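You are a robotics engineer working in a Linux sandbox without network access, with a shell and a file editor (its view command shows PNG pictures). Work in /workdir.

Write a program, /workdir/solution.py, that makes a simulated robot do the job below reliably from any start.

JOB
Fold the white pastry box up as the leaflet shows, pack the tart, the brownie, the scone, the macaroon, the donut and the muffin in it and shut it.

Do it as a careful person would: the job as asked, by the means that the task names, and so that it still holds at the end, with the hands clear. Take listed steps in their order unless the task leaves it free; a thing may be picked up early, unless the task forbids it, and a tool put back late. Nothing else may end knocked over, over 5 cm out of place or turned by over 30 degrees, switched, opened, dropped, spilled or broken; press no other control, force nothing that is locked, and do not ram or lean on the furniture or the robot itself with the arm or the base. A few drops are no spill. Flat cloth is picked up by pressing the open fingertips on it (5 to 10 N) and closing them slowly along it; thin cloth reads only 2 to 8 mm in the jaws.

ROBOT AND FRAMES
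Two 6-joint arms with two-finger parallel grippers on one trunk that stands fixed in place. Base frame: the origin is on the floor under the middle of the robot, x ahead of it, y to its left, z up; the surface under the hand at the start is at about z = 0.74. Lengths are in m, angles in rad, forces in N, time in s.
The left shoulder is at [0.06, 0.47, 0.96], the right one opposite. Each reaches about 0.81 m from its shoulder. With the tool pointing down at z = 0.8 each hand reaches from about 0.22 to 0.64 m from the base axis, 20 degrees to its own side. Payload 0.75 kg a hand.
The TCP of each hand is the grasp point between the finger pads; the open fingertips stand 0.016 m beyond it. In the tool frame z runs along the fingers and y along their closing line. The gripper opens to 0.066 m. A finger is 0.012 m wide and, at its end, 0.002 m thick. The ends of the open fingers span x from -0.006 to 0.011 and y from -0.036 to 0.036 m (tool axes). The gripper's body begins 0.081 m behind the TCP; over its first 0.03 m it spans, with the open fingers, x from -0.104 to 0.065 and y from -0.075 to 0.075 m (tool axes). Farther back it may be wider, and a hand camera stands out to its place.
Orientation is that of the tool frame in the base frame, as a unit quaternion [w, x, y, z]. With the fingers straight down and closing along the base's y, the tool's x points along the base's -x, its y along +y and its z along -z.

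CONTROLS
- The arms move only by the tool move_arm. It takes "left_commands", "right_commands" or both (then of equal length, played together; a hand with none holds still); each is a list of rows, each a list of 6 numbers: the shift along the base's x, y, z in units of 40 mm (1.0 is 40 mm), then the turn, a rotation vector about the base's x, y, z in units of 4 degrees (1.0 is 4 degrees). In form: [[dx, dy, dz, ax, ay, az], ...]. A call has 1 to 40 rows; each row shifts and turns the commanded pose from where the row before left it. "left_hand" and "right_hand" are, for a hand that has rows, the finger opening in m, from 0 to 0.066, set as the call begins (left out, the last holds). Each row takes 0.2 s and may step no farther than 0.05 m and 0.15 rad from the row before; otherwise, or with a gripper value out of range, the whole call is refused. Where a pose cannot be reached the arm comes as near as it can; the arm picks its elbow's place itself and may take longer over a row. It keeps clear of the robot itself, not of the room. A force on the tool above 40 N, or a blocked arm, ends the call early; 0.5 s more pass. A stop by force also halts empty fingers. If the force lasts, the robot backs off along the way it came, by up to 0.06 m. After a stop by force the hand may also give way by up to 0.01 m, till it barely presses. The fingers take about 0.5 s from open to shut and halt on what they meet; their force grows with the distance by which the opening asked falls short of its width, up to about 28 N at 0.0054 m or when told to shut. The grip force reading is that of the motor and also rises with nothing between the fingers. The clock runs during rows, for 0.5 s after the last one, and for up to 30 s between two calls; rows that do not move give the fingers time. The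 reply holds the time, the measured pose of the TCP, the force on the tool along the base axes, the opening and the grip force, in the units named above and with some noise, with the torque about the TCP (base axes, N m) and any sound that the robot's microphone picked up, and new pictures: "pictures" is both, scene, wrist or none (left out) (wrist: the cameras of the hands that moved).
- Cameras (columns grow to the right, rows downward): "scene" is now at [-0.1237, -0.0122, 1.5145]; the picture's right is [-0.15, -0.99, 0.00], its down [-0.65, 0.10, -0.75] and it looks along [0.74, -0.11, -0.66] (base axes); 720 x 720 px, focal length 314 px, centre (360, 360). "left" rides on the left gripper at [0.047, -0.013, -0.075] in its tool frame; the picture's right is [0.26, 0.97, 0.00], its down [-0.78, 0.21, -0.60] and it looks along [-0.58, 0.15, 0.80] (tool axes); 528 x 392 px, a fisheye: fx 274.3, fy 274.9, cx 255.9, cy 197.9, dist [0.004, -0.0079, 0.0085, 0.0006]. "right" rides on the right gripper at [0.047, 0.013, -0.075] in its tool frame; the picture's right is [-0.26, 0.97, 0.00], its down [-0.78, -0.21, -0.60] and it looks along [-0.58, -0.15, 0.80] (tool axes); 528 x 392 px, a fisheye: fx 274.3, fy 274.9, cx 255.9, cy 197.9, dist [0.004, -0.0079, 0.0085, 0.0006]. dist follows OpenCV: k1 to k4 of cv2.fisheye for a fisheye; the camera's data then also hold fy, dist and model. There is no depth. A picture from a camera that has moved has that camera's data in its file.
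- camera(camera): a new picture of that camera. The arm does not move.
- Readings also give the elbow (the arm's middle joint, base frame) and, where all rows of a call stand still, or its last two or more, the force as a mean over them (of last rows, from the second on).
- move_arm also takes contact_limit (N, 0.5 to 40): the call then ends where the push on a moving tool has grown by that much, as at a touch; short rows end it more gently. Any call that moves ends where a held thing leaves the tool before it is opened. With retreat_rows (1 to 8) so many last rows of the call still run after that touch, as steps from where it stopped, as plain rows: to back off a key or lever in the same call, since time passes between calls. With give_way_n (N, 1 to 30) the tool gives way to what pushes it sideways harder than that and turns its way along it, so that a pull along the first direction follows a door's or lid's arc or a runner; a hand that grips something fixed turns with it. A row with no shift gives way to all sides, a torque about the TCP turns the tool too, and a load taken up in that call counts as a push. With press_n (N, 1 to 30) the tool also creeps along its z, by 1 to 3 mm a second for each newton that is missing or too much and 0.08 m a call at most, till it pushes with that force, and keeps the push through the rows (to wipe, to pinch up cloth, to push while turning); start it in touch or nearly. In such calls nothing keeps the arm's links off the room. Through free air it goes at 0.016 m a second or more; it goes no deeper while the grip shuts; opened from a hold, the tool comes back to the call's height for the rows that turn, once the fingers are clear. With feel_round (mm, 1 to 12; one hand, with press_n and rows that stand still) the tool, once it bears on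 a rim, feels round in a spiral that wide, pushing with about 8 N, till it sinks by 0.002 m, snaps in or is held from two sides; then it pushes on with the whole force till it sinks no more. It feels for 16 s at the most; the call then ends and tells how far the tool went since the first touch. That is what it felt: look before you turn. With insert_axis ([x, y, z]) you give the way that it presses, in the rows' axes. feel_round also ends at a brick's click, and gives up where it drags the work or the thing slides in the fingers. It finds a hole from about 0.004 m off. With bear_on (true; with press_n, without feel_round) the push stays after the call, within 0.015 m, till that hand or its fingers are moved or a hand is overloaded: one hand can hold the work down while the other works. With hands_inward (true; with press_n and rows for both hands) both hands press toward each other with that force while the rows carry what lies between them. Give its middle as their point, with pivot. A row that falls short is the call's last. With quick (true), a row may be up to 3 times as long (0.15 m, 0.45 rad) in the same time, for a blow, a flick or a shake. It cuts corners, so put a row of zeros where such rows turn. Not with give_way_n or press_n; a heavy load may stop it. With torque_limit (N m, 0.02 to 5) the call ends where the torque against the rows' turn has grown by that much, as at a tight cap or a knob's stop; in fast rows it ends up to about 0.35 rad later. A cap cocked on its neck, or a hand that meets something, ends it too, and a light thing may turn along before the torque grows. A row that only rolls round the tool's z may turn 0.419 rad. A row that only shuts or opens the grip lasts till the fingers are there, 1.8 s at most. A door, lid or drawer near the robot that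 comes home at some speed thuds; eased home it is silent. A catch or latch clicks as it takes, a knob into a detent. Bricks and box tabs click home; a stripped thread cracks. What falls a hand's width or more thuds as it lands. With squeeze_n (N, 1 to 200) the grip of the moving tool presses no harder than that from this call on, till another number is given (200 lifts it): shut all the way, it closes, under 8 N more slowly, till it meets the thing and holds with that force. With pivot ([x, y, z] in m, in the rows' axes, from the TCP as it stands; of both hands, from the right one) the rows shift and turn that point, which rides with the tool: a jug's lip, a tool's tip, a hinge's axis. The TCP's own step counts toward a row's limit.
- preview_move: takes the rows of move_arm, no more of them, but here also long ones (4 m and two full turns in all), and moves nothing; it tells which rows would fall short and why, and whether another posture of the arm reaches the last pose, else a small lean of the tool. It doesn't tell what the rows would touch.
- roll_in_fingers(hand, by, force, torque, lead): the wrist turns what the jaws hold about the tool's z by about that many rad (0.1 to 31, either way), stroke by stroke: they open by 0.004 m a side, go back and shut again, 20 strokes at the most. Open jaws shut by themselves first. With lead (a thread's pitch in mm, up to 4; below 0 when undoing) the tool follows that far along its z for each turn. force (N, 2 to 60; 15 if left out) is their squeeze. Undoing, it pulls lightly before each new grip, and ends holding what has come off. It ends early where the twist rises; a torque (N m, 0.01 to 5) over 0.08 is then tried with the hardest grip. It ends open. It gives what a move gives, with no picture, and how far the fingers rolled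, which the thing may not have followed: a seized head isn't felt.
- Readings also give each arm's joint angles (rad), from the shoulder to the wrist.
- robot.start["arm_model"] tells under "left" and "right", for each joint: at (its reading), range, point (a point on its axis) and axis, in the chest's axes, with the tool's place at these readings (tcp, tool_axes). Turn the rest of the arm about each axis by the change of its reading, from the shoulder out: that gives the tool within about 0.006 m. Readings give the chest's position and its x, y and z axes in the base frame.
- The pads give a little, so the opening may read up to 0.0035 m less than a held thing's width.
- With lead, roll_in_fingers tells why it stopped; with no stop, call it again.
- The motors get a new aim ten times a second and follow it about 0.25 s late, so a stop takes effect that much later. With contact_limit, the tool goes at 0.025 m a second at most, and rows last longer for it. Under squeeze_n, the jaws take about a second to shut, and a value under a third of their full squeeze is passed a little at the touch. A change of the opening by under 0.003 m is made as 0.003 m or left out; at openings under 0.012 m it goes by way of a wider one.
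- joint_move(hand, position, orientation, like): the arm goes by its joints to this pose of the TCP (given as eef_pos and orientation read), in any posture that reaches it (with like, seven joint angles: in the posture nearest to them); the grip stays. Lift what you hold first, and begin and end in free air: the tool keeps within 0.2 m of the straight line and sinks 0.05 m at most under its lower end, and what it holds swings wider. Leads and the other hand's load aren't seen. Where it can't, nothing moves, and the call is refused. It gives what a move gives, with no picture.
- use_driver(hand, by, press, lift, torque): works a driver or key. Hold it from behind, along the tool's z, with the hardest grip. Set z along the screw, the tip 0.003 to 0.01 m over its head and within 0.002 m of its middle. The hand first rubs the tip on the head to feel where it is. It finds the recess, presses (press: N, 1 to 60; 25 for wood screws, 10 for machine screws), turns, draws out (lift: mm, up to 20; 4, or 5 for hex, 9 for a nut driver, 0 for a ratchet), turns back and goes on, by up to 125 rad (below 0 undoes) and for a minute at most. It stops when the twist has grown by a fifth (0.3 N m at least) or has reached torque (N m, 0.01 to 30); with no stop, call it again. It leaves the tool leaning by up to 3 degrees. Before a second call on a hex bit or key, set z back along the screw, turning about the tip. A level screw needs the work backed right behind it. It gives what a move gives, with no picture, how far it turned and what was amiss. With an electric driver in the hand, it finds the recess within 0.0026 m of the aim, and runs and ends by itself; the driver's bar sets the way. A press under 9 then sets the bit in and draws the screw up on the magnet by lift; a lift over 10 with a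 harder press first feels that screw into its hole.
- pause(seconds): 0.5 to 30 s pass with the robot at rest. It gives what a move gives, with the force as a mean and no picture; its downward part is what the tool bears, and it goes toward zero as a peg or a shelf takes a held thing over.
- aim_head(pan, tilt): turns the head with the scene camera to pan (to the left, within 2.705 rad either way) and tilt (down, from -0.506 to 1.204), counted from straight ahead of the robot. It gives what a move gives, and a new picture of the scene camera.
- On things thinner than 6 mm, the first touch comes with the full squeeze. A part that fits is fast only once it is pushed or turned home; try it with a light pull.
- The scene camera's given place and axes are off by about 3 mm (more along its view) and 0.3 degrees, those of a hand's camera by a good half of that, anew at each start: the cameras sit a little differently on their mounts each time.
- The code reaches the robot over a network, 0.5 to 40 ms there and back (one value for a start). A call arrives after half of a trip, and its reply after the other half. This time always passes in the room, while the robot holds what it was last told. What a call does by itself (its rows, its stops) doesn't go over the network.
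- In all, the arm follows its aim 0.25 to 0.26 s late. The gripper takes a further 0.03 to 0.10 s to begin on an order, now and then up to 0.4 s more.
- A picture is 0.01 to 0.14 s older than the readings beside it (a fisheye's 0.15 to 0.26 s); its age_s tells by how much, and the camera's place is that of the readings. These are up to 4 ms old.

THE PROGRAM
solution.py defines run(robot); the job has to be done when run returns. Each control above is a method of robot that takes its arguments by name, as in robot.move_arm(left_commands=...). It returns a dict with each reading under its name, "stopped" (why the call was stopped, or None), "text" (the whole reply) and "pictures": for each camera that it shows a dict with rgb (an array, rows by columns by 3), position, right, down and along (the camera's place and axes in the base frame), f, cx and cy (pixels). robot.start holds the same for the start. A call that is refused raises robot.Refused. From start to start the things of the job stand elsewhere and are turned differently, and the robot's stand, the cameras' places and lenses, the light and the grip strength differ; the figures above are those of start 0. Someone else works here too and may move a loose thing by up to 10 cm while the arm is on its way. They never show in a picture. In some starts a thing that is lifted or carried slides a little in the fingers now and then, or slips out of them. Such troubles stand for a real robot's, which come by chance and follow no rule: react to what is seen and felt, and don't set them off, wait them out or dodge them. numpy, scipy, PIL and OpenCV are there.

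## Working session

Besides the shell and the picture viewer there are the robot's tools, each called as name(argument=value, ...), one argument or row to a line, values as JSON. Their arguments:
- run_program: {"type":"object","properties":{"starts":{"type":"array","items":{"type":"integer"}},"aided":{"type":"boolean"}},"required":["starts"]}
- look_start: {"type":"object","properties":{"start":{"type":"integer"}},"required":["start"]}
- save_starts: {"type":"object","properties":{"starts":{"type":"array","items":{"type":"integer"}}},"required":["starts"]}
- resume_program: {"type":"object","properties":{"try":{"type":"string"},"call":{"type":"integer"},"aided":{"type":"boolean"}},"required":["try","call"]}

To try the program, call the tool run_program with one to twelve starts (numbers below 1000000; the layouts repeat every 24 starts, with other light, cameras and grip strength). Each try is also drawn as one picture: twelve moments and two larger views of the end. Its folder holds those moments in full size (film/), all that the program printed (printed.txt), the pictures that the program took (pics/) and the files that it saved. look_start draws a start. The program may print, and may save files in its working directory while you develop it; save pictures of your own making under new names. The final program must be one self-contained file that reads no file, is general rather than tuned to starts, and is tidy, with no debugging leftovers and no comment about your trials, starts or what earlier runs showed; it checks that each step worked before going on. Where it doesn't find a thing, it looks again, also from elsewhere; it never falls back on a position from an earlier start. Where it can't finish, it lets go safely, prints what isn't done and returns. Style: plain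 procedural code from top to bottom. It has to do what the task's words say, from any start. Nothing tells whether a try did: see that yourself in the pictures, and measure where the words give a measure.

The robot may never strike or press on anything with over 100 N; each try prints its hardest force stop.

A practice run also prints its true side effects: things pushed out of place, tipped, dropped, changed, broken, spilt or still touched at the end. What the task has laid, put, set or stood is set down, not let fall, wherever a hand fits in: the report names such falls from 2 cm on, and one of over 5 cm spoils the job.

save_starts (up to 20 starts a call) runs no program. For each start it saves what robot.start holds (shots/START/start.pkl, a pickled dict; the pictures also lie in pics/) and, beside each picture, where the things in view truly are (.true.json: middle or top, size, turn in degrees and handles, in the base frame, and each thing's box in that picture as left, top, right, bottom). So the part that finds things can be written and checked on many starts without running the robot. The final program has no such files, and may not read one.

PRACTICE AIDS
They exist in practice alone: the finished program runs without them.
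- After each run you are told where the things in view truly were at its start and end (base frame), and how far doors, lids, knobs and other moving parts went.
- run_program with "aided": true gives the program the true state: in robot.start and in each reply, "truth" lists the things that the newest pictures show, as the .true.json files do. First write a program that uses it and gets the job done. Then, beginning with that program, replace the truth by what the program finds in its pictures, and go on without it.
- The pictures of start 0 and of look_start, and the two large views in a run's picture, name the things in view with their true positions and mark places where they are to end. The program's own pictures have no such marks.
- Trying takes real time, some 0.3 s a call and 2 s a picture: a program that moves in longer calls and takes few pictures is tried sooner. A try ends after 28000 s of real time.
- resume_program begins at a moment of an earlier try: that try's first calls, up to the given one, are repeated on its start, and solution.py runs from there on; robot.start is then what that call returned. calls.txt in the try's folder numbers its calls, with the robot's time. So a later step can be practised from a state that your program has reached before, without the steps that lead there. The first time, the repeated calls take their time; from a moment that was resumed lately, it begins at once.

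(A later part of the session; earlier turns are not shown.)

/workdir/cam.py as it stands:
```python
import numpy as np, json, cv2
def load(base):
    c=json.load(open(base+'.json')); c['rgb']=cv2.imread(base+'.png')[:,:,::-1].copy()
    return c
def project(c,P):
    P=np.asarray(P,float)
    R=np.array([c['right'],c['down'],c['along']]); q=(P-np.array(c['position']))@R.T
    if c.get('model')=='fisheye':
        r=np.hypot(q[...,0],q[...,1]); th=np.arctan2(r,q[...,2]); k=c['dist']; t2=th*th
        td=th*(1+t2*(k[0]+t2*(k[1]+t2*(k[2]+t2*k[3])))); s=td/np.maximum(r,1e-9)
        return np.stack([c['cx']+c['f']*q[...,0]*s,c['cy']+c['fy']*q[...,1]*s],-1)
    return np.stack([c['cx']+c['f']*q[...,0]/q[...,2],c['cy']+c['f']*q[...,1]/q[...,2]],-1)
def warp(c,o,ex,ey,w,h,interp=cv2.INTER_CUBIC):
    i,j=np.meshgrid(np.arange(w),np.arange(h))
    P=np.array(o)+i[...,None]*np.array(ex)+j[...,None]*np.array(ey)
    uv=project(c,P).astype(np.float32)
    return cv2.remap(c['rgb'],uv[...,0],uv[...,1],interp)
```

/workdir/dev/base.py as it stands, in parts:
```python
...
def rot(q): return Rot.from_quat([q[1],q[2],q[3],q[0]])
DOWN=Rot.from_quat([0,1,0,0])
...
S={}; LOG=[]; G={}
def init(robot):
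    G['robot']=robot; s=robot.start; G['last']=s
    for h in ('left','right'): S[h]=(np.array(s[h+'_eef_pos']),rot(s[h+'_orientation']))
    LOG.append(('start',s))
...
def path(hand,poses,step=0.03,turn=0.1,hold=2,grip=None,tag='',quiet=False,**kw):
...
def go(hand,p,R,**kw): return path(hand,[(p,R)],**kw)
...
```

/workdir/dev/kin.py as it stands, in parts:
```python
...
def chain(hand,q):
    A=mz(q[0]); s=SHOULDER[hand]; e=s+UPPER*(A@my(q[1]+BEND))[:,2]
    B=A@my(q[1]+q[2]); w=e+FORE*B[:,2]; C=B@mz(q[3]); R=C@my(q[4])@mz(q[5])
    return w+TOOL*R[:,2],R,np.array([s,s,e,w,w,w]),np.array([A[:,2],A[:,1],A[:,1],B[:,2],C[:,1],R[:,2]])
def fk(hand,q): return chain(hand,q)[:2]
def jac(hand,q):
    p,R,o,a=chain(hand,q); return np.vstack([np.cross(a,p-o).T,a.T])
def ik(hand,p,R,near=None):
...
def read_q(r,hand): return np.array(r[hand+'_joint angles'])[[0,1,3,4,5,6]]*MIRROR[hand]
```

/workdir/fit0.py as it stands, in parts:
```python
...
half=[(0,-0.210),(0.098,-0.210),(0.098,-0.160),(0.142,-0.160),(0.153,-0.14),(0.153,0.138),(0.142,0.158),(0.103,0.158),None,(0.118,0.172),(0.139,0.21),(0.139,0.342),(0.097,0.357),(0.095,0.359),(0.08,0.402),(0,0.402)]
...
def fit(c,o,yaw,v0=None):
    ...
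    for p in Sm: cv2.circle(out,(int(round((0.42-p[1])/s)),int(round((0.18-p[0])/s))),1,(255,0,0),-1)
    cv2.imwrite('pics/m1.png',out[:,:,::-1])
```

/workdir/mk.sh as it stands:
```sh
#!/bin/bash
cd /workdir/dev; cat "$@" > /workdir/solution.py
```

```bash
cd /workdir; cat > an_id.py <<'E'
import sys,pickle; sys.path.insert(0,'dev')
from kin import *; from base import rot,Rot
from scipy.optimize import least_squares
np.set_printoptions(linewidth=200,precision=1,suppress=True)
def grav(h,q):
    p,R,o,a=chain(h,q); s,e,w=o[0],o[2],o[3]
    ms=[(0.8,s*0.4+e*0.6,1),(0.3,e*0.6+w*0.4,2),(0.5,e*0.15+w*0.85,3),(0.8,w+R[:,2]*0.1,5)]
    return np.array([sum(np.cross(c-o[j],[0,0,-9.81*m])@a[j] for m,c,k in ms if k>=j) for j in range(6)])
for st in (5,18):
  D=pickle.load(open(f'runs/007_start{st}/id.pkl','rb'))
  s0=pickle.load(open(f'shots/{st}/start.pkl','rb'))
  for h in ('left','right'):
    Q=np.array([read_q(d[4],h) for d in D]); C=np.array([d[1][h] for d in D]); Gv=np.array([grav(h,q) for q in Q])
    Ji=np.array([np.linalg.inv(jac(h,q)) for q in Q])
    E=(C-Q)*1000
    idx=np.array([i for i in range(3,len(D)) if D[i][2]==2])
    dq=Q[idx]-Q[idx-2]; sg=np.sign(dq)*(np.abs(dq)>0.005)
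    def res(v):
        b=v[:6]; e=E[idx]+Ji[idx]@b; f0,f1,g1=v[6:].reshape(3,6)
        r=(e-sg*(f0+f1*np.abs(Gv[idx]))+g1*Gv[idx])*np.abs(sg)
        return np.r_[r.ravel(),v[6:]*0.01]
    s=least_squares(res,np.zeros(24)); v=s.x; r=s.fun[:-18].reshape(-1,6)
    print(st,h,'bias',v[:6],'start err to DOWN',1000*(Rot.from_quat([0,1,0,0])*rot(s0[h+'_orientation']).inv()).as_rotvec())
    print('   f0',v[6:12],'f1',v[12:18],'g',v[18:],'sd',np.sqrt((r**2).sum(0)/np.abs(sg).sum(0)))
    print('   seg',[r[k*14:k*14+14].mean(0).round().tolist() for k in range(5)])
E
python3 an_id.py
```

```text
5 left bias [-4.8  1.5 -0.2 -6.7 23.3 -9.5] start err to DOWN [-12.  -8.   0.]
   f0 [ 2.6  1.1 17.8  3.2  0.8  3.1] f1 [ 0.   2.3 -3.4 -5.8  5.1  0. ] g [-0.   0.9 -1.9 14.2 18.1  0. ] sd [5.2 9.9 5.7 3.4 6.5 7.9]
   seg [[-5.0, 4.0, 1.0, -0.0, -3.0, 3.0], [-5.0, -4.0, 7.0, 0.0, -8.0, -4.0], [-3.0, -2.0, 0.0, 1.0, 5.0, -3.0], [1.0, 6.0, -5.0, -0.0, 3.0, 9.0], [-5.0, -1.0, -4.0, 3.0, -2.0, 7.0]]
5 right bias [-4.  -1.4 -1.2  4.7 17.6  6. ] start err to DOWN [ 8. -8. -8.]
   f0 [ 1.6  2.3 11.2  2.8  2.9  2. ] f1 [-0.   1.9 -1.5 -8.  -2.5 -0. ] g [-0.   1.6 -1.8  1.4 15.   0. ] sd [4.8 7.5 4.8 3.5 5.8 7.4]
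   seg [[5.0, 3.0, 1.0, -0.0, -4.0, -1.0], [5.0, -3.0, 6.0, -1.0, -6.0, 5.0], [2.0, -1.0, -2.0, 1.0, 4.0, 2.0], [-3.0, 4.0, -2.0, 1.0, 2.0, -9.0], [3.0, 0.0, -4.0, -2.0, -1.0, -8.0]]
18 left bias [-3.6  0.2  1.1 -6.6 22.2 -9.8] start err to DOWN [-10.  -8.   0.]
   f0 [ 2.2 -0.7  8.2  2.7  2.2  2.2] f1 [ 0.   2.8 -0.9  8.4 -1.5 -0. ] g [-0.   0.7 -1.8 -7.8 13.6  0. ] sd [ 5.7 10.8  5.2  3.6  6.9  8.4]
   seg [[-5.0, 3.0, 2.0, -0.0, -6.0, 3.0], [-6.0, -4.0, 7.0, 1.0, -6.0, -5.0], [-4.0, -1.0, -2.0, -0.0, 5.0, -4.0], [3.0, 6.0, -4.0, -1.0, 2.0, 12.0], [-5.0, -1.0, -3.0, 4.0, -1.0, 7.0]]
18 right bias [-3.9 -1.2 -2.6  4.8 20.4  5.9] start err to DOWN [ 6. -8. -2.]
   f0 [ 2.2 -9.1  8.5  3.7  2.2  2.5] f1 [ 0.   3.7 -1.  -3.8 -2.2 -0. ] g [-0.   1.  -1.7 -3.  15.2  0. ] sd [4.9 7.9 4.6 4.8 5.7 8.3]
   seg [[4.0, 3.0, 1.0, 1.0, -4.0, -3.0], [5.0, -3.0, 6.0, -3.0, -6.0, 7.0], [2.0, -0.0, -1.0, 2.0, 4.0, 2.0], [-3.0, 1.0, -3.0, 1.0, -0.0, -10.0], [3.0, 1.0, -4.0, -3.0, 0.0, -8.0]]
```

```bash
cd /workdir; cat > dev/e3.py <<'E'
def run(robot):
    init(robot); t0=time.time()
    out=[]
    H=('left','right')
    print(robot.preview_move(left_commands=[[0,0,0,0,0,0]]))
    print(robot.preview_move(left_commands=[[20,0,0,0,0,0]]))
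    p=[0.4,-0.2,0.85]
    r=robot.joint_move(hand='right',position=p,orientation=[0,0,1,0]); print(r['text'])
    S['right']=(np.array(p),DOWN); S['left']=(S['left'][0],DOWN)
    go('left',[0.4,0.2,0.85],DOWN)
    def send(d,w=(0,0,0),n=1):
        kw={}
        for h,s in zip(H,(1,-1)):
            p,R=S[h]; dd=np.array(d,float)*[1,s,1]; ww=np.array(w,float)*[s,1,s]
            kw[h+'_commands']=[list(dd/0.04)+list(ww/4)]*n
            S[h]=(p+dd*n,Rot.from_rotvec(np.radians(ww*n))*R)
        r=robot.move_arm(**kw)
        out.append(({h:(S[h][0],S[h][1].as_matrix()) for h in H},r))
    for d in ([0,0,0.004],[0.003,0.003,0],[0.003,-0.003,0]):
        for sg,n in ((1,10),(-1,10)):
            for k in range(n): send(np.array(d)*sg)
    for k in range(4):
        for sg in (1,-1): send(np.array([0.00317,0.00133,0.00211])*sg,np.array([0.31,0.53,1.27])*sg,20)
    for k in range(3):
        send([0.00013]*3,[0.013]*3,40); send([-0.0052]*3,[-0.52]*3,1)
    for k in range(3):
        send([0,0,0],[2,0,0],10); send([0,0,0],[0,0,3],10); send([0,0,0],[0,0,-3],10); send([0,0,0],[-2,0,0],10)
    print('real',time.time()-t0)
    pickle.dump(out,open('id.pkl','wb'))
E
./mk.sh base.py kin.py e3.py
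```

```text
(no output)
```

run_program(
  starts=[5],
)

```text
start 5: the program ran to its end; ended at 142 s after 90 calls; force stops 0; side effects: none; picture: runs/008_start5/film.png
truly, at the start (base frame, m): white pastry box middle [0.415, 0.226, 0.741], turned -4.0 degrees; tart middle [0.314, -0.241, 0.751], turned -155.0 degrees; white pastry box inside top [0.415, 0.227, 0.742], turned -4.0 degrees; brownie middle [0.333, -0.323, 0.751], turned -35.0 degrees; scone middle [0.337, -0.135, 0.753], turned -80.0 degrees; macaroon middle [0.547, -0.065, 0.754], turned -7.0 degrees; donut middle [0.428, -0.306, 0.75], turned 150.0 degrees; muffin middle [0.493, -0.182, 0.755], turned 65.0 degrees; white pastry box left front ear middle [0.28, 0.103, 0.741], turned to -0.0 degrees (shut 90.0, open 0.0); white pastry box front wall middle [0.406, 0.095, 0.741], turned to -0.0 degrees (shut 90.0, open 0.0); white pastry box wall top middle [0.405, 0.067, 0.741], turned to -0.0 degrees (shut 90.0, open 0.0); white pastry box inner wall middle [0.403, 0.039, 0.741], turned to -0.0 degrees (shut 90.0, open 0.0); white pastry box left side middle [0.288, 0.234, 0.741], turned to 0.0 degrees (shut 90.0, open 0.0); white pastry box right front ear middle [0.533, 0.086, 0.741], turned to -0.0 degrees (shut 90.0, open 0.0); white pastry box right side middle [0.542, 0.217, 0.741], turned to 0.0 degrees (shut 90.0, open 0.0); white pastry box left back ear middle [0.298, 0.364, 0.741], turned to 0.0 degrees (shut 90.0, open 0.0)
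truly, at the end (base frame, m): white pastry box middle [0.415, 0.226, 0.741], turned -4.0 degrees; tart middle [0.314, -0.241, 0.751], turned -155.0 degrees; white pastry box inside top [0.415, 0.227, 0.742], turned -4.0 degrees; brownie middle [0.333, -0.323, 0.751], turned -35.0 degrees; scone middle [0.337, -0.135, 0.753], turned -80.0 degrees; macaroon middle [0.547, -0.065, 0.754], turned -7.0 degrees; donut middle [0.428, -0.306, 0.75], turned 150.0 degrees; muffin middle [0.493, -0.182, 0.755], turned 65.0 degrees; white pastry box front wall middle [0.406, 0.095, 0.741], turned to -0.0 degrees (shut 90.0, open 0.0); white pastry box left side middle [0.288, 0.234, 0.741], turned to 0.0 degrees (shut 90.0, open 0.0); white pastry box wall top middle [0.405, 0.067, 0.741], turned to -0.0 degrees (shut 90.0, open 0.0); white pastry box right side middle [0.542, 0.217, 0.741], turned to 0.0 degrees (shut 90.0, open 0.0); white pastry box left front ear middle [0.28, 0.103, 0.741], turned to -0.0 degrees (shut 90.0, open 0.0); white pastry box inner wall middle [0.403, 0.039, 0.741], turned to -0.0 degrees (shut 90.0, open 0.0); white pastry box back wall middle [0.424, 0.356, 0.741], turned to -0.0 degrees (shut 90.0, open 0.0); white pastry box right front ear middle [0.533, 0.086, 0.741], turned to -0.0 degrees (shut 90.0, open 0.0)
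truly, parts that move: white pastry box left front ear turns from 90 (shut) to 0 (open) degrees: -0 at the start, -0 to -0 on the way, -0 at the end; white pastry box front wall turns from 90 (shut) to 0 (open) degrees: -0 at the start, -0 to -0 on the way, -0 at the end; white pastry box wall top turns from 90 (shut) to 0 (open) degrees: -0 at the start, -0 to -0 on the way, -0 at the end; white pastry box inner wall turns from 90 (shut) to 0 (open) degrees: -0 at the start, -0 to -0 on the way, -0 at the end; white pastry box left side turns from 90 (shut) to 0 (open) degrees: 0 at the start, 0 to 0 on the way, 0 at the end; white pastry box right front ear turns from 90 (shut) to 0 (open) degrees: -0 at the start, -0 to -0 on the way, -0 at the end; white pastry box right side turns from 90 (shut) to 0 (open) degrees: 0 at the start, 0 to 0 on the way, 0 at the end; white pastry box left back ear turns from 90 (shut) to 0 (open) degrees: 0 at the start, 0 to 0 on the way, 0 at the end
{'stopped': None, 'text': 'every row is in reach', 'every row is in reach': '', 'pictures': {}}
{'stopped': None, 'text': 'left hand would fall short: row 1 (row 1: the arm is stretched; short by 0.687 m and 0.0 rad; no clear posture reaches the last pose from here)', 'left hand would fall short': 'row 1 (row 1: the arm is stretched; short by 0.687 m and 0.0 rad; no clear posture reaches the last pose from here)', 'pictures': {}}
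time_s: 1.4
left_eef_pos: [0.3374, 0.1106, 1.0487]
left_orientation: [-0.004, 0.001, 1.0, 0.007]
left_ft_force: [-0.1, 1.0, -1.0]
left_torque: [-0.13, 0.03, -0.04]
left_grip_width: 0.0659
left_finger_force: 0.0
left_joint angles: [0.915, 0.347, 0.0, 1.136, -0.002, 1.674, 0.913]
left_elbow: [0.156, 0.3452, 1.222]
right_eef_pos: [0.3985, -0.1997, 0.8495]
right_orientation: [0.0, 0.001, 1.0, -0.002]
right_ft_force: [2.6, 2.3, 2.6]
right_torque: [-0.1, 0.21, -0.02]
right_grip_width: 0.0659
right_finger_force: 0.0
right_joint angles: [0.675, 0.429, 0.0, 1.698, -0.003, 1.018, 0.679]
right_elbow: [0.2001, -0.3579, 1.2078]
chest position: [0.0, 0.0, 0.9601]
chest axes: [[1.0, 0.0, 0.0], [0.0, 1.0, 0.0], [0.0, 0.0, 1.0]]
head pan, tilt: [0.082, 1.096]
 l cmd [0.4  0.2  0.85] err [-1.4 -0.1  8.1] [-0.1 -0.3  0.1] F [1.42, -1.77, 3.78] w 0.0659   
real 86.60975623130798
```

```bash
cd /workdir; head -c 2500 runs/008_start5/printed.txt; python3 - <<'E'
import sys,pickle; sys.path.insert(0,'dev')
from kin import *; from base import rot,Rot
np.set_printoptions(linewidth=200,precision=1,suppress=True)
D=pickle.load(open(f'runs/008_start5/id.pkl','rb'))
for i,(c,r) in enumerate(D):
  if i<60 and i%2==0 and i>20: continue
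  o=[i]
  for h in ('left','right'):
    q=read_q(r,h); qc=ik(h,*c[h])
    o+=[((qc-q)*1000).round().astype(int),((r[h+'_eef_pos']-c[h][0])*1000).round().astype(int)]
  print(*o)
E
```

```text
{'stopped': None, 'text': 'every row is in reach', 'every row is in reach': '', 'pictures': {}}
{'stopped': None, 'text': 'left hand would fall short: row 1 (row 1: the arm is stretched; short by 0.687 m and 0.0 rad; no clear posture reaches the last pose from here)', 'left hand would fall short': 'row 1 (row 1: the arm is stretched; short by 0.687 m and 0.0 rad; no clear posture reaches the last pose from here)', 'pictures': {}}
time_s: 1.4
left_eef_pos: [0.3374, 0.1106, 1.0487]
left_orientation: [-0.004, 0.001, 1.0, 0.007]
left_ft_force: [-0.1, 1.0, -1.0]
left_torque: [-0.13, 0.03, -0.04]
left_grip_width: 0.0659
left_finger_force: 0.0
left_joint angles: [0.915, 0.347, 0.0, 1.136, -0.002, 1.674, 0.913]
left_elbow: [0.156, 0.3452, 1.222]
right_eef_pos: [0.3985, -0.1997, 0.8495]
right_orientation: [0.0, 0.001, 1.0, -0.002]
right_ft_force: [2.6, 2.3, 2.6]
right_torque: [-0.1, 0.21, -0.02]
right_grip_width: 0.0659
right_finger_force: 0.0
right_joint angles: [0.675, 0.429, 0.0, 1.698, -0.003, 1.018, 0.679]
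right_elbow: [0.2001, -0.3579, 1.2078]
chest position: [0.0, 0.0, 0.9601]
chest axes: [[1.0, 0.0, 0.0], [0.0, 1.0, 0.0], [0.0, 0.0, 1.0]]
head pan, tilt: [0.082, 1.096]
 l cmd [0.4  0.2  0.85] err [-1.4 -0.1  8.1] [-0.1 -0.3  0.1] F [1.42, -1.77, 3.78] w 0.0659   
real 86.60975623130798
0 [  3  12  -3  -2 -11   3] [-2  1  4] [-3 -9 -9  3  8 -6] [-2 -1 -6]
1 [ 3  5 -7 -2 -8  3] [-4  2  0] [ -3 -16 -13   3   9  -6] [ -4  -3 -10]
2 [  3  -2 -11  -2 -10   3] [-5  3 -4] [ -3 -23 -15   3  10  -6] [ -6  -4 -14]
3 [  1  -8 -15  -2  -6   3] [-6  4 -7] [ -3 -29 -16   3   8  -6] [ -6  -4 -17]
4 [  1 -15  -8  -2 -12   1] [-6  4 -8] [ -3 -36 -13   3   5  -6] [ -7  -4 -19]
5 [  1 -19 -10  -2 -11   1] [ -6   5 -11] [ -3 -42  -8   3   2  -6] [ -6  -4 -20]
6 [  1 -20 -11  -2 -10   1] [ -6   5 -11] [ -3 -43  -8   3   2  -6] [ -6  -4 -20]
7 [  1 -21 -12  -2 -10   1] [ -6   5 -12] [ -3 -42 -10   3   3  -4] [ -5  -4 -20]
8 [  1 -22 -12  -2  -9   1] [ -6   5 -12] [ -3 -39 -12   3   3  -4] [ -6  -4 -20]
9 [  1 -20 -13  -2  -7   1] [ -6   5 -12] [ -1 -41 -13   3   3  -4] [ -6  -4 -20]
10 [  1 -15  -7  -2 -18   1] [-5  5 -7] [ -1 -34  -5   3  -6  -4] [ -5  -4 -16]
11 [  1  -9  -2  -2 -17   1] [-4  3 -3] [ -1 -28  -2   3  -1  -4] [ -3  -2 -12]
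12 [  1  -3   4  -2 -21   1] [-3  2  0] [ -1 -22   4   3  -5  -4] [-2 -1 -8]
13 [  1   3   6  -2 -19   1] [-2  1  4] [ -1 -16   6   3  -7  -4] [-1 -1 -5]
14 [  1   9   7   0 -23   1] [-1  1  7] [ -1 -10   4   3  -5  -4] [-1  0 -3]
15 [  1  16   4   0 -21   1] [-1  1  9] [-1 -5  4  3 -7 -4] [-1 -1  0]
16 [  1  19   3   0 -20   1] [-1  1  9] [ -1  -4   6   3 -10  -4] [-1 -1  0]
17 [  1  19   3   0 -19   1] [-1  1  9] [-1 -2  1  2 -5 -4] [-1 -1  0]
18 [  1  19   4   0 -19   1] [-1  1  9] [-1 -4  2  2 -5 -4] [-1 -1 -1]
19 [  1  19   5   0 -19   1] [-1  1  9] [-1 -6  3  2 -3 -4] [-1 -1 -1]
20 [  0  18   2   0 -16   2] [-1  1  8] [-2 -5 -1  3 -1 -6] [-2 -1 -2]
21 [  2  17   0   0 -15   2] [-3  0  8] [-2 -7 -3  3  0 -6] [-2 -1 -4]
23 [  1  16  -6   0 -15   2] [-3  2  5] [-2 -8 -9  3  2 -6] [-3 -2 -6]
25 [  1  17 -11   0 -12   1] [-5  2  4] [ -3  -6 -11   3   4  -7] [-4 -2 -5]
27 [  3  17 -13   0  -9   3] [-5  2  4] [ -3  -4 -16   3   7  -6] [-5 -3 -5]
29 [  1  15 -12   0  -8   1] [-4  2  4] [ -3  -4 -16   3   6  -6] [-5 -2 -6]
31 [ -4  10  -4   0 -12  -6] [-1  3  4] [ 2 -9 -6  3  1  1] [-2 -3 -5]
33 [ -4   8  -1   0 -15  -6] [-1  3  3] [  2 -15   1   2  -2   0] [-1 -2 -6]
35 [ -3   4   3   0 -17  -5] [-1  3  3] [  3 -19   1   2  -5   1] [-1 -3 -7]
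37 [ -4   0   5   0 -19  -6] [-1  3  2] [  1 -23   4   2  -5   1] [-1 -2 -8]
39 [ -4   0   3   0 -17  -4] [-1  4  0] [  1 -25   3   2  -3   1] [-2 -3 -9]
41 [ -3  19 -19   0  -8  -5] [-4  5  4] [  1  -4 -13   2   2   1] [-3 -4 -5]
43 [ -1  17 -16   0  -6  -3] [-4  4  4] [  1  -4 -14   2   6   1] [-3 -4 -5]
45 [ -3  14 -15   0  -7  -3] [-3  5  3] [  2  -5 -17   2   7   2] [-3 -4 -6]
47 [ -4  15 -15   0  -6  -5] [-3  5  4] [  0  -6 -15   2   7   0] [-3 -4 -6]
49 [ -2  17 -18   0  -6  -4] [-4  5  3] [  0  -6 -14   2   5   0] [-4 -4 -6]
51 [  0  -9   5   0 -18  -2] [-2  2 -3] [ -2 -32   5   2  -2  -2] [ -3  -2 -13]
53 [  2 -23   4   0 -16   0] [-4  3 -9] [ -4 -42   4   2  -4  -4] [ -4  -3 -19]
55 [  2 -21   3   0 -16   0] [-5  3 -8] [ -4 -44   5   2  -4  -6] [ -5  -2 -18]
57 [  1 -23   2   0 -17   1] [-4  3 -8] [ -4 -44   2   2  -3  -6] [ -5  -2 -18]
59 [  3 -21   7   0 -17   3] [-4  2 -7] [ -1 -42   5   2  -3  -4] [ -4  -3 -17]
60 [ 1  8 -5 -2 -9 -8] [-3  1  3] [ -1 -10 -10  -3   3   6] [-3  0 -7]
61 [ -6 -21   5   3 -19   1] [-2  5 -8] [  4 -40   3  -2  -5  -4] [ -3  -4 -17]
62 [ 1  8 -3  1 -9 -6] [-3  1  3] [ -3 -13   1   2  -4   1] [-3  0 -6]
63 [ -4 -20   5   2 -19   3] [-3  4 -7] [  4 -44  10  -3 -10  -1] [ -3  -4 -17]
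64 [  5   8  -5  -2 -11  -3] [-4  0  3] [ -5 -10  -8   4   5   1] [-3  0 -6]
65 [ -4 -20   5   2 -21   4] [-3  4 -7] [  3 -42   5   0  -7  -6] [ -3  -4 -17]
66 [  3  11 -10  -4  -6  -1] [-3  1  3] [ -3 -10  -6   2   0   6] [-3  0 -6]
67 [ -4 -20   3   3 -19  -1] [-3  4 -7] [  3 -44   9  -2 -10  -6] [ -2  -4 -17]
68 [  5 -14 -17   4   2   0] [ -8   3 -10] [ -5 -35 -13  -4  11   0] [ -7  -2 -18]
69 [ -3 -13   2   2 -15  -4] [-3  3 -5] [ -1 -35   3   0   0   1] [ -3  -2 -14]
70 [  8  -9 -20   0   4  -4] [-9  2 -9] [-10 -32 -19  -2  19  -3] [ -9  -1 -18]
71 [ 4 -9 -5  0 -7 -1] [-5  2 -5] [-10 -32  -7   2  12  -3] [ -6   0 -15]
72 [ 12  -7 -26   2  14   0] [-9  0 -9] [-15 -30 -24   0  28  -5] [ -9   1 -18]
73 [  6  -6 -12   0   7  -6] [-5  1 -6] [ -8 -28  -5   2  14   1] [ -5   1 -14]
74 [  8  20 -30   6  14  -6] [-6  1  2] [ -8  -5 -25  -8  26  -4] [-6  1 -8]
75 [ 15  15 -26  -5   8  -3] [-8 -1  1] [-15  -4 -28   2  26   4] [-7  1 -9]
76 [  6 -24  -9   8   3   6] [ -6   1 -12] [ -8 -47  -4  -4  10 -11] [ -6   0 -21]
77 [ 15 -20  -7  -3   0  10] [ -8  -1 -10] [-15 -39 -12   7  21  -8] [ -8   1 -20]
78 [  6  21 -32   9  17  -3] [-7  0  1] [ -6  -3 -30  -8  30  -2] [ -7   0 -10]
79 [ 16  11 -21  -5   5  -3] [-7 -2  1] [-13  -4 -26   2  22   3] [-7  1 -8]
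80 [  6 -19 -14   8   7   1] [ -7   1 -12] [ -8 -45  -7  -4  14 -11] [ -6  -1 -22]
81 [ 15 -20 -11  -2   4   4] [ -8  -1 -11] [-11 -42  -5   2  14  -1] [ -7   1 -20]
82 [  6  20 -30  11  17  -5] [-7  0  1] [ -8  -6 -23  -4  21  -4] [-6  0 -8]
83 [ 15  13 -24  -9   8  -3] [-7 -1  1] [-11  -4 -28   0  24   3] [-7  1 -9]
84 [  8 -22 -13   8   7   4] [ -7   1 -12] [ -8 -41 -13  -4  16 -11] [ -7  -1 -21]
85 [ 15 -16 -11  -3   2   6] [ -8  -1 -10] [-15 -42  -7   3  14  -4] [ -8   1 -20]
```

```bash
cd /workdir; cat > an_cal.py <<'E'
import sys,pickle; sys.path.insert(0,'dev')
import fit0
from fit0 import *
from kin import *; from base import rot
fit0.half[:]=[(0,-0.210),(0.0985,-0.210),(0.0985,-0.160),None,(0.103,-0.16),(0.142,-0.160),(0.153,-0.14),(0.153,0.14),(0.142,0.160),(0.103,0.160),None,(0.126,0.182),(0.1415,0.21),(0.1415,0.337),(0.097,0.353),(0.095,0.359),(0.081,0.402),(0,0.402)]
np.set_printoptions(linewidth=200,precision=1,suppress=True)
def grav(h,q):
    p,R,o,a=chain(h,q); s,e,w=o[0],o[2],o[3]
    ms=[(0.8,s*0.4+e*0.6,1),(0.3,e*0.6+w*0.4,2),(0.5,e*0.15+w*0.85,3),(0.8,w+R[:,2]*0.1,5)]
    return np.array([sum(np.cross(c-o[j],[0,0,-9.81*m])@a[j] for m,c,k in ms if k>=j) for j in range(6)])
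L=pickle.load(open('runs/005_start19/log.pkl','rb'))
for h in ('left','right'):
    rows=[]
    for i,(t,r) in enumerate(L):
        if h in r['pictures'] and i>0 and i!=6:
            c=r['pictures'][h]
            v,good,res,mm,Sm=fit(c,[0.378,0.1485],np.radians(-0.3))
            tcp=np.array(r[h+'_eef_pos']); dt=v[:3]+Rot.from_rotvec(v[3:]).apply(tcp-c['position'])-(tcp-c['position'])
            q=read_q(r,h); dq=np.linalg.solve(jac(h,q),np.r_[dt,v[3:]])
            rows.append((q,np.r_[dt,v[3:]],np.sign(q-read_q(L[i-1][1],h))))
            print(i,good.sum(),np.round(np.median(np.abs(res)),2),np.degrees(dq),grav(h,q),rows[-1][2].astype(int))
    for mode in (0,1,2):
        A=[];b=[];w=np.array([1,1,1,0.2,0.2,0.2])
        for q,e,s in rows:
            J=jac(h,q); R=fk(h,q)[1]; cam=R@[0.047,0,-0.075]
            M=[J,np.eye(6)[:,:3]]
            if mode>=1: M.append(np.vstack([np.c_[R,np.array([np.cross(a,-cam) for a in R.T]).T],np.c_[np.zeros((3,3)),R]])*0.3)
            if mode>=1: M.append((J*grav(h,q))[:,1:5]*[0.1,0.1,1,1])
            if mode>=2: M.append(J*s)
            A.append(np.hstack(M)*w[:,None]); b.append(e*w)
        A=np.vstack(A);b=np.concatenate(b); x=np.linalg.solve(A.T@A+np.eye(A.shape[1])*0.03**2,A.T@b)
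        print(h,mode,x*1000,'res',((b-A@x).reshape(-1,6)/w).std(0)*1000)
E
python3 an_cal.py
```

```text
2 254 0.31 [-1.7 -0.3  1.5  4.5 -1.4 -4. ] [ 0.   4.3  3.5  0.  -0.3  0. ] [ 1 -1  1 -1  1  1]
3 201 0.35 [-1.6  0.1  0.8  4.4 -1.  -3.8] [ 0.   5.6  3.   0.  -0.3 -0. ] [ 1  1  1  1 -1  1]
4 233 0.33 [-2.4  0.9  0.5  4.8 -1.3 -4.7] [ 0.   2.4  3.4  0.  -0.   0. ] [-1 -1  1  1 -1 -1]
5 324 0.41 [-1.8 -0.2  1.2  4.9 -1.1 -3.9] [ 0.   5.   3.6  0.2 -0.3 -0. ] [-1  1 -1 -1  1 -1]
7 297 0.4 [-1.7  1.   0.   5.  -0.7 -4.2] [ 0.   3.7  3.3  0.  -0.  -0. ] [-1 -1  1  1 -1 -1]
8 348 0.31 [-1.7  0.2  0.8  5.1 -0.7 -3.8] [ 0.   6.8  3.7  0.2 -0.2  0. ] [-1  1 -1 -1  1 -1]
9 341 0.41 [-1.7  0.4  0.1  5.  -0.3 -4. ] [ 0.   7.8  3.4  0.2 -0.3  0. ] [ 1  1  1  1 -1  1]
10 351 0.36 [-1.5  0.8  0.   5.3 -0.3 -4.1] [ 0.   5.9  3.5  0.  -0.  -0. ] [-1 -1  1  1 -1 -1]
11 305 0.28 [-1.5 -9.5 22.   7.6 -9.2  0.5] [ 0.   9.3  3.6  0.3 -0.1 -0. ] [ 1  1 -1 -1  1 -1]
12 336 0.26 [ -1.5 -68.6 138.1  19.1 -64.5  25.9] [ 0.   9.7  3.6  0.3 -0.2 -0. ] [ 1  1 -1  1 -1  1]
13 307 0.26 [-1.3  0.6  0.1  5.1 -0.1 -3.9] [ 0.   8.5  3.8  0.  -0.  -0. ] [-1 -1  1  1 -1 -1]
14 300 0.37 [-1.6  0.5  0.2  5.  -0.3 -4.1] [ 0.   7.8  3.6  0.  -0.2 -0. ] [ 1 -1  1 -1  1  1]
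15 129 0.33 [-1.6  1.6 -1.6  5.6  0.9 -5. ] [ 0.   7.7  3.4 -0.   0.1  0. ] [-1  1  1  1 -1 -1]
16 248 0.35 [-1.3  2.  -2.6  4.5  2.  -4. ] [ 0.   7.8  3.6 -0.  -0.2 -0. ] [ 1 -1 -1 -1  1  1]
17 112 0.32 [-1.6  1.1 -1.2  5.3  1.1 -4.9] [ 0.   7.6  3.4  0.   0.1 -0. ] [-1  1  1 -1 -1  1]
18 195 0.44 [-2.   1.6 -1.6  5.3  1.2 -4.9] [ 0.   7.7  3.6 -0.1 -0.1 -0. ] [ 1 -1 -1  1  1  1]
19 104 0.28 [-2.   1.  -1.   5.7  0.7 -5.6] [ 0.   7.8  3.4  0.1  0.1 -0. ] [ 1  1  1 -1 -1  1]
20 203 0.4 [-2.   1.4 -1.2  5.3  1.  -4.5] [ 0.   7.5  3.6 -0.1 -0.1 -0. ] [-1 -1 -1  1  1  1]
21 118 0.32 [-2.   0.7 -0.4  5.5  0.2 -4.7] [0.  8.  3.5 0.1 0.  0. ] [ 1  1  1 -1 -1  1]
22 184 0.34 [-2.7  1.4 -1.4  5.9  0.6 -5.9] [0.  5.5 3.7 0.2 0.1 0. ] [ 1 -1  1 -1 -1 -1]
left 0 [-22.5  -0.5 -23.   88.3  35.2 -71.2  -2.   -2.5 -11.8] res [1.5 2.1 2.5 9.4 8.  5.1]
left 1 [-24.1 -21.4  -6.1  87.4  33.3 -66.1  -0.8  -3.3  -5.7  -7.3   3.9  19.8   2.4   9.  -20.   18.3 -16.5  11.9  30.5] res [1.1 1.7 2.4 8.2 6.6 5. ]
left 2 [-24.2 -21.3  -0.4  87.7  33.5 -66.2  -0.8  -3.3  -5.4  -7.6   4.2  20.1   1.9   7.  -20.1  18.6 -30.6   7.2  35.6   0.3  -0.3  -0.3  -0.8   1.    0.9] res [1.1 1.8 2.4 7.7 6.3 5.2]
23 206 0.2 [ 0.8  0.2 -0.3 -1.  -1.3  0.5] [0.  7.7 3.9 0.1 0.1 0. ] [ 1  1 -1 -1 -1  1]
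24 123 0.16 [ 0.6  0.2 -0.6 -0.8 -0.8  0.2] [ 0.   7.9  3.6  0.1  0.2 -0. ] [ 1  1  1 -1 -1  1]
25 255 0.22 [ 0.9  0.2 -0.3 -1.1 -1.3  0.8] [ 0.   7.8  3.8 -0.   0.1  0. ] [-1 -1 -1  1  1 -1]
26 230 0.18 [ 0.8  0.2 -0.5 -1.2 -1.2  0.9] [ 0.   7.8  3.6 -0.   0.3 -0. ] [ 1  1  1  1 -1 -1]
27 371 0.24 [ 0.9  0.2 -0.7 -0.9 -0.9  0.8] [ 0.   7.9  3.8 -0.1  0.1 -0. ] [-1 -1 -1  1  1 -1]
28 321 0.22 [ 0.9 -0.  -0.2 -1.1 -1.4  0.8] [ 0.   8.   3.6 -0.2  0.2 -0. ] [-1  1  1  1 -1 -1]
right 0 [  1.9 -20.3  18.2 -13.7 -21.3  -3.   -1.6   8.   -4.1] res [0.4 0.4 0.6 1.1 1.4 1.1]
right 1 [  4.2  -4.   12.  -12.9 -21.   -1.2  -1.7   5.5  -3.6  -4.1   0.3  -2.    4.8  -1.9  -0.4 -13.    2.6  -1.1  -4.1] res [0.3 0.2 0.6 1.  1.5 1.1]
right 2 [  4.9  -4.6  10.  -13.3 -20.   -0.8  -1.6   5.3  -4.8  -4.7   0.   -5.1   4.2  -4.1  -0.2 -12.2   4.1   4.   -1.   -0.5   0.6  -0.4  -0.7   0.7  -2.1] res [0.2 0.2 0.5 0.7 1.5 0.6]
```

```bash
cd /workdir
python3 - <<'E'
import sys,pickle; sys.path.insert(0,'dev')
from cam import *
from base import rot
ims=[]
for h in ('left','right'):
  acc=[]
  for s in range(24):
    d=pickle.load(open(f'shots/{s}/start.pkl','rb')); c=d['pictures'][h]
    acc.append(c['rgb'].astype(float))
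  im=np.mean(acc,0); im=(255*(im/255)**0.55).astype(np.uint8)
  sg=1 if h=='right' else -1
  R=rot(d[h+'_orientation']).as_matrix(); c=dict(c); c['position']=R.T@(c['position']-np.array(d[h+'_eef_pos']))
  for k in ('right','down','along'): c[k]=R.T@c[k]
  print(h,c['position'],c['right'],c['down'],c['along'])
  c['rgb']=im
  for y in (-0.033,0.033):
    s=0.0002; w=warp(c,[-0.05,y,-0.075],[s,0,0],[0,0,s],450,500).copy()
    for x in np.arange(-0.04,0.041,0.01): cv2.line(w,(int((x+0.05)/s),0),(int((x+0.05)/s),500),(255,0,0) if abs(x)<1e-6 else (0,160,0),1)
    for z in np.arange(-0.064,0.02,0.01): cv2.line(w,(0,int((z+0.075)/s)),(450,int((z+0.075)/s)),(0,160,0),1); cv2.putText(w,'%d'%round(z*1000),(0,int((z+0.075)/s)),0,0.4,(0,0,255),1)
    ims.append(w)
cv2.imwrite('pics/m1.png',np.hstack(ims)[:,:,::-1])
E
```

```text
left [ 0.04610294 -0.01249706 -0.07523598] [ 0.2549585   0.9669585  -0.00242513] [-0.77624391  0.20315609 -0.59682275] [-0.57653228  0.15396772  0.80237094]
right [ 0.04744894  0.01275176 -0.07474791] [-2.55434198e-01  9.66856996e-01  9.92124268e-05] [-0.77582746 -0.20495423 -0.59674591] [-0.57692015 -0.15246641  0.80241777]
```

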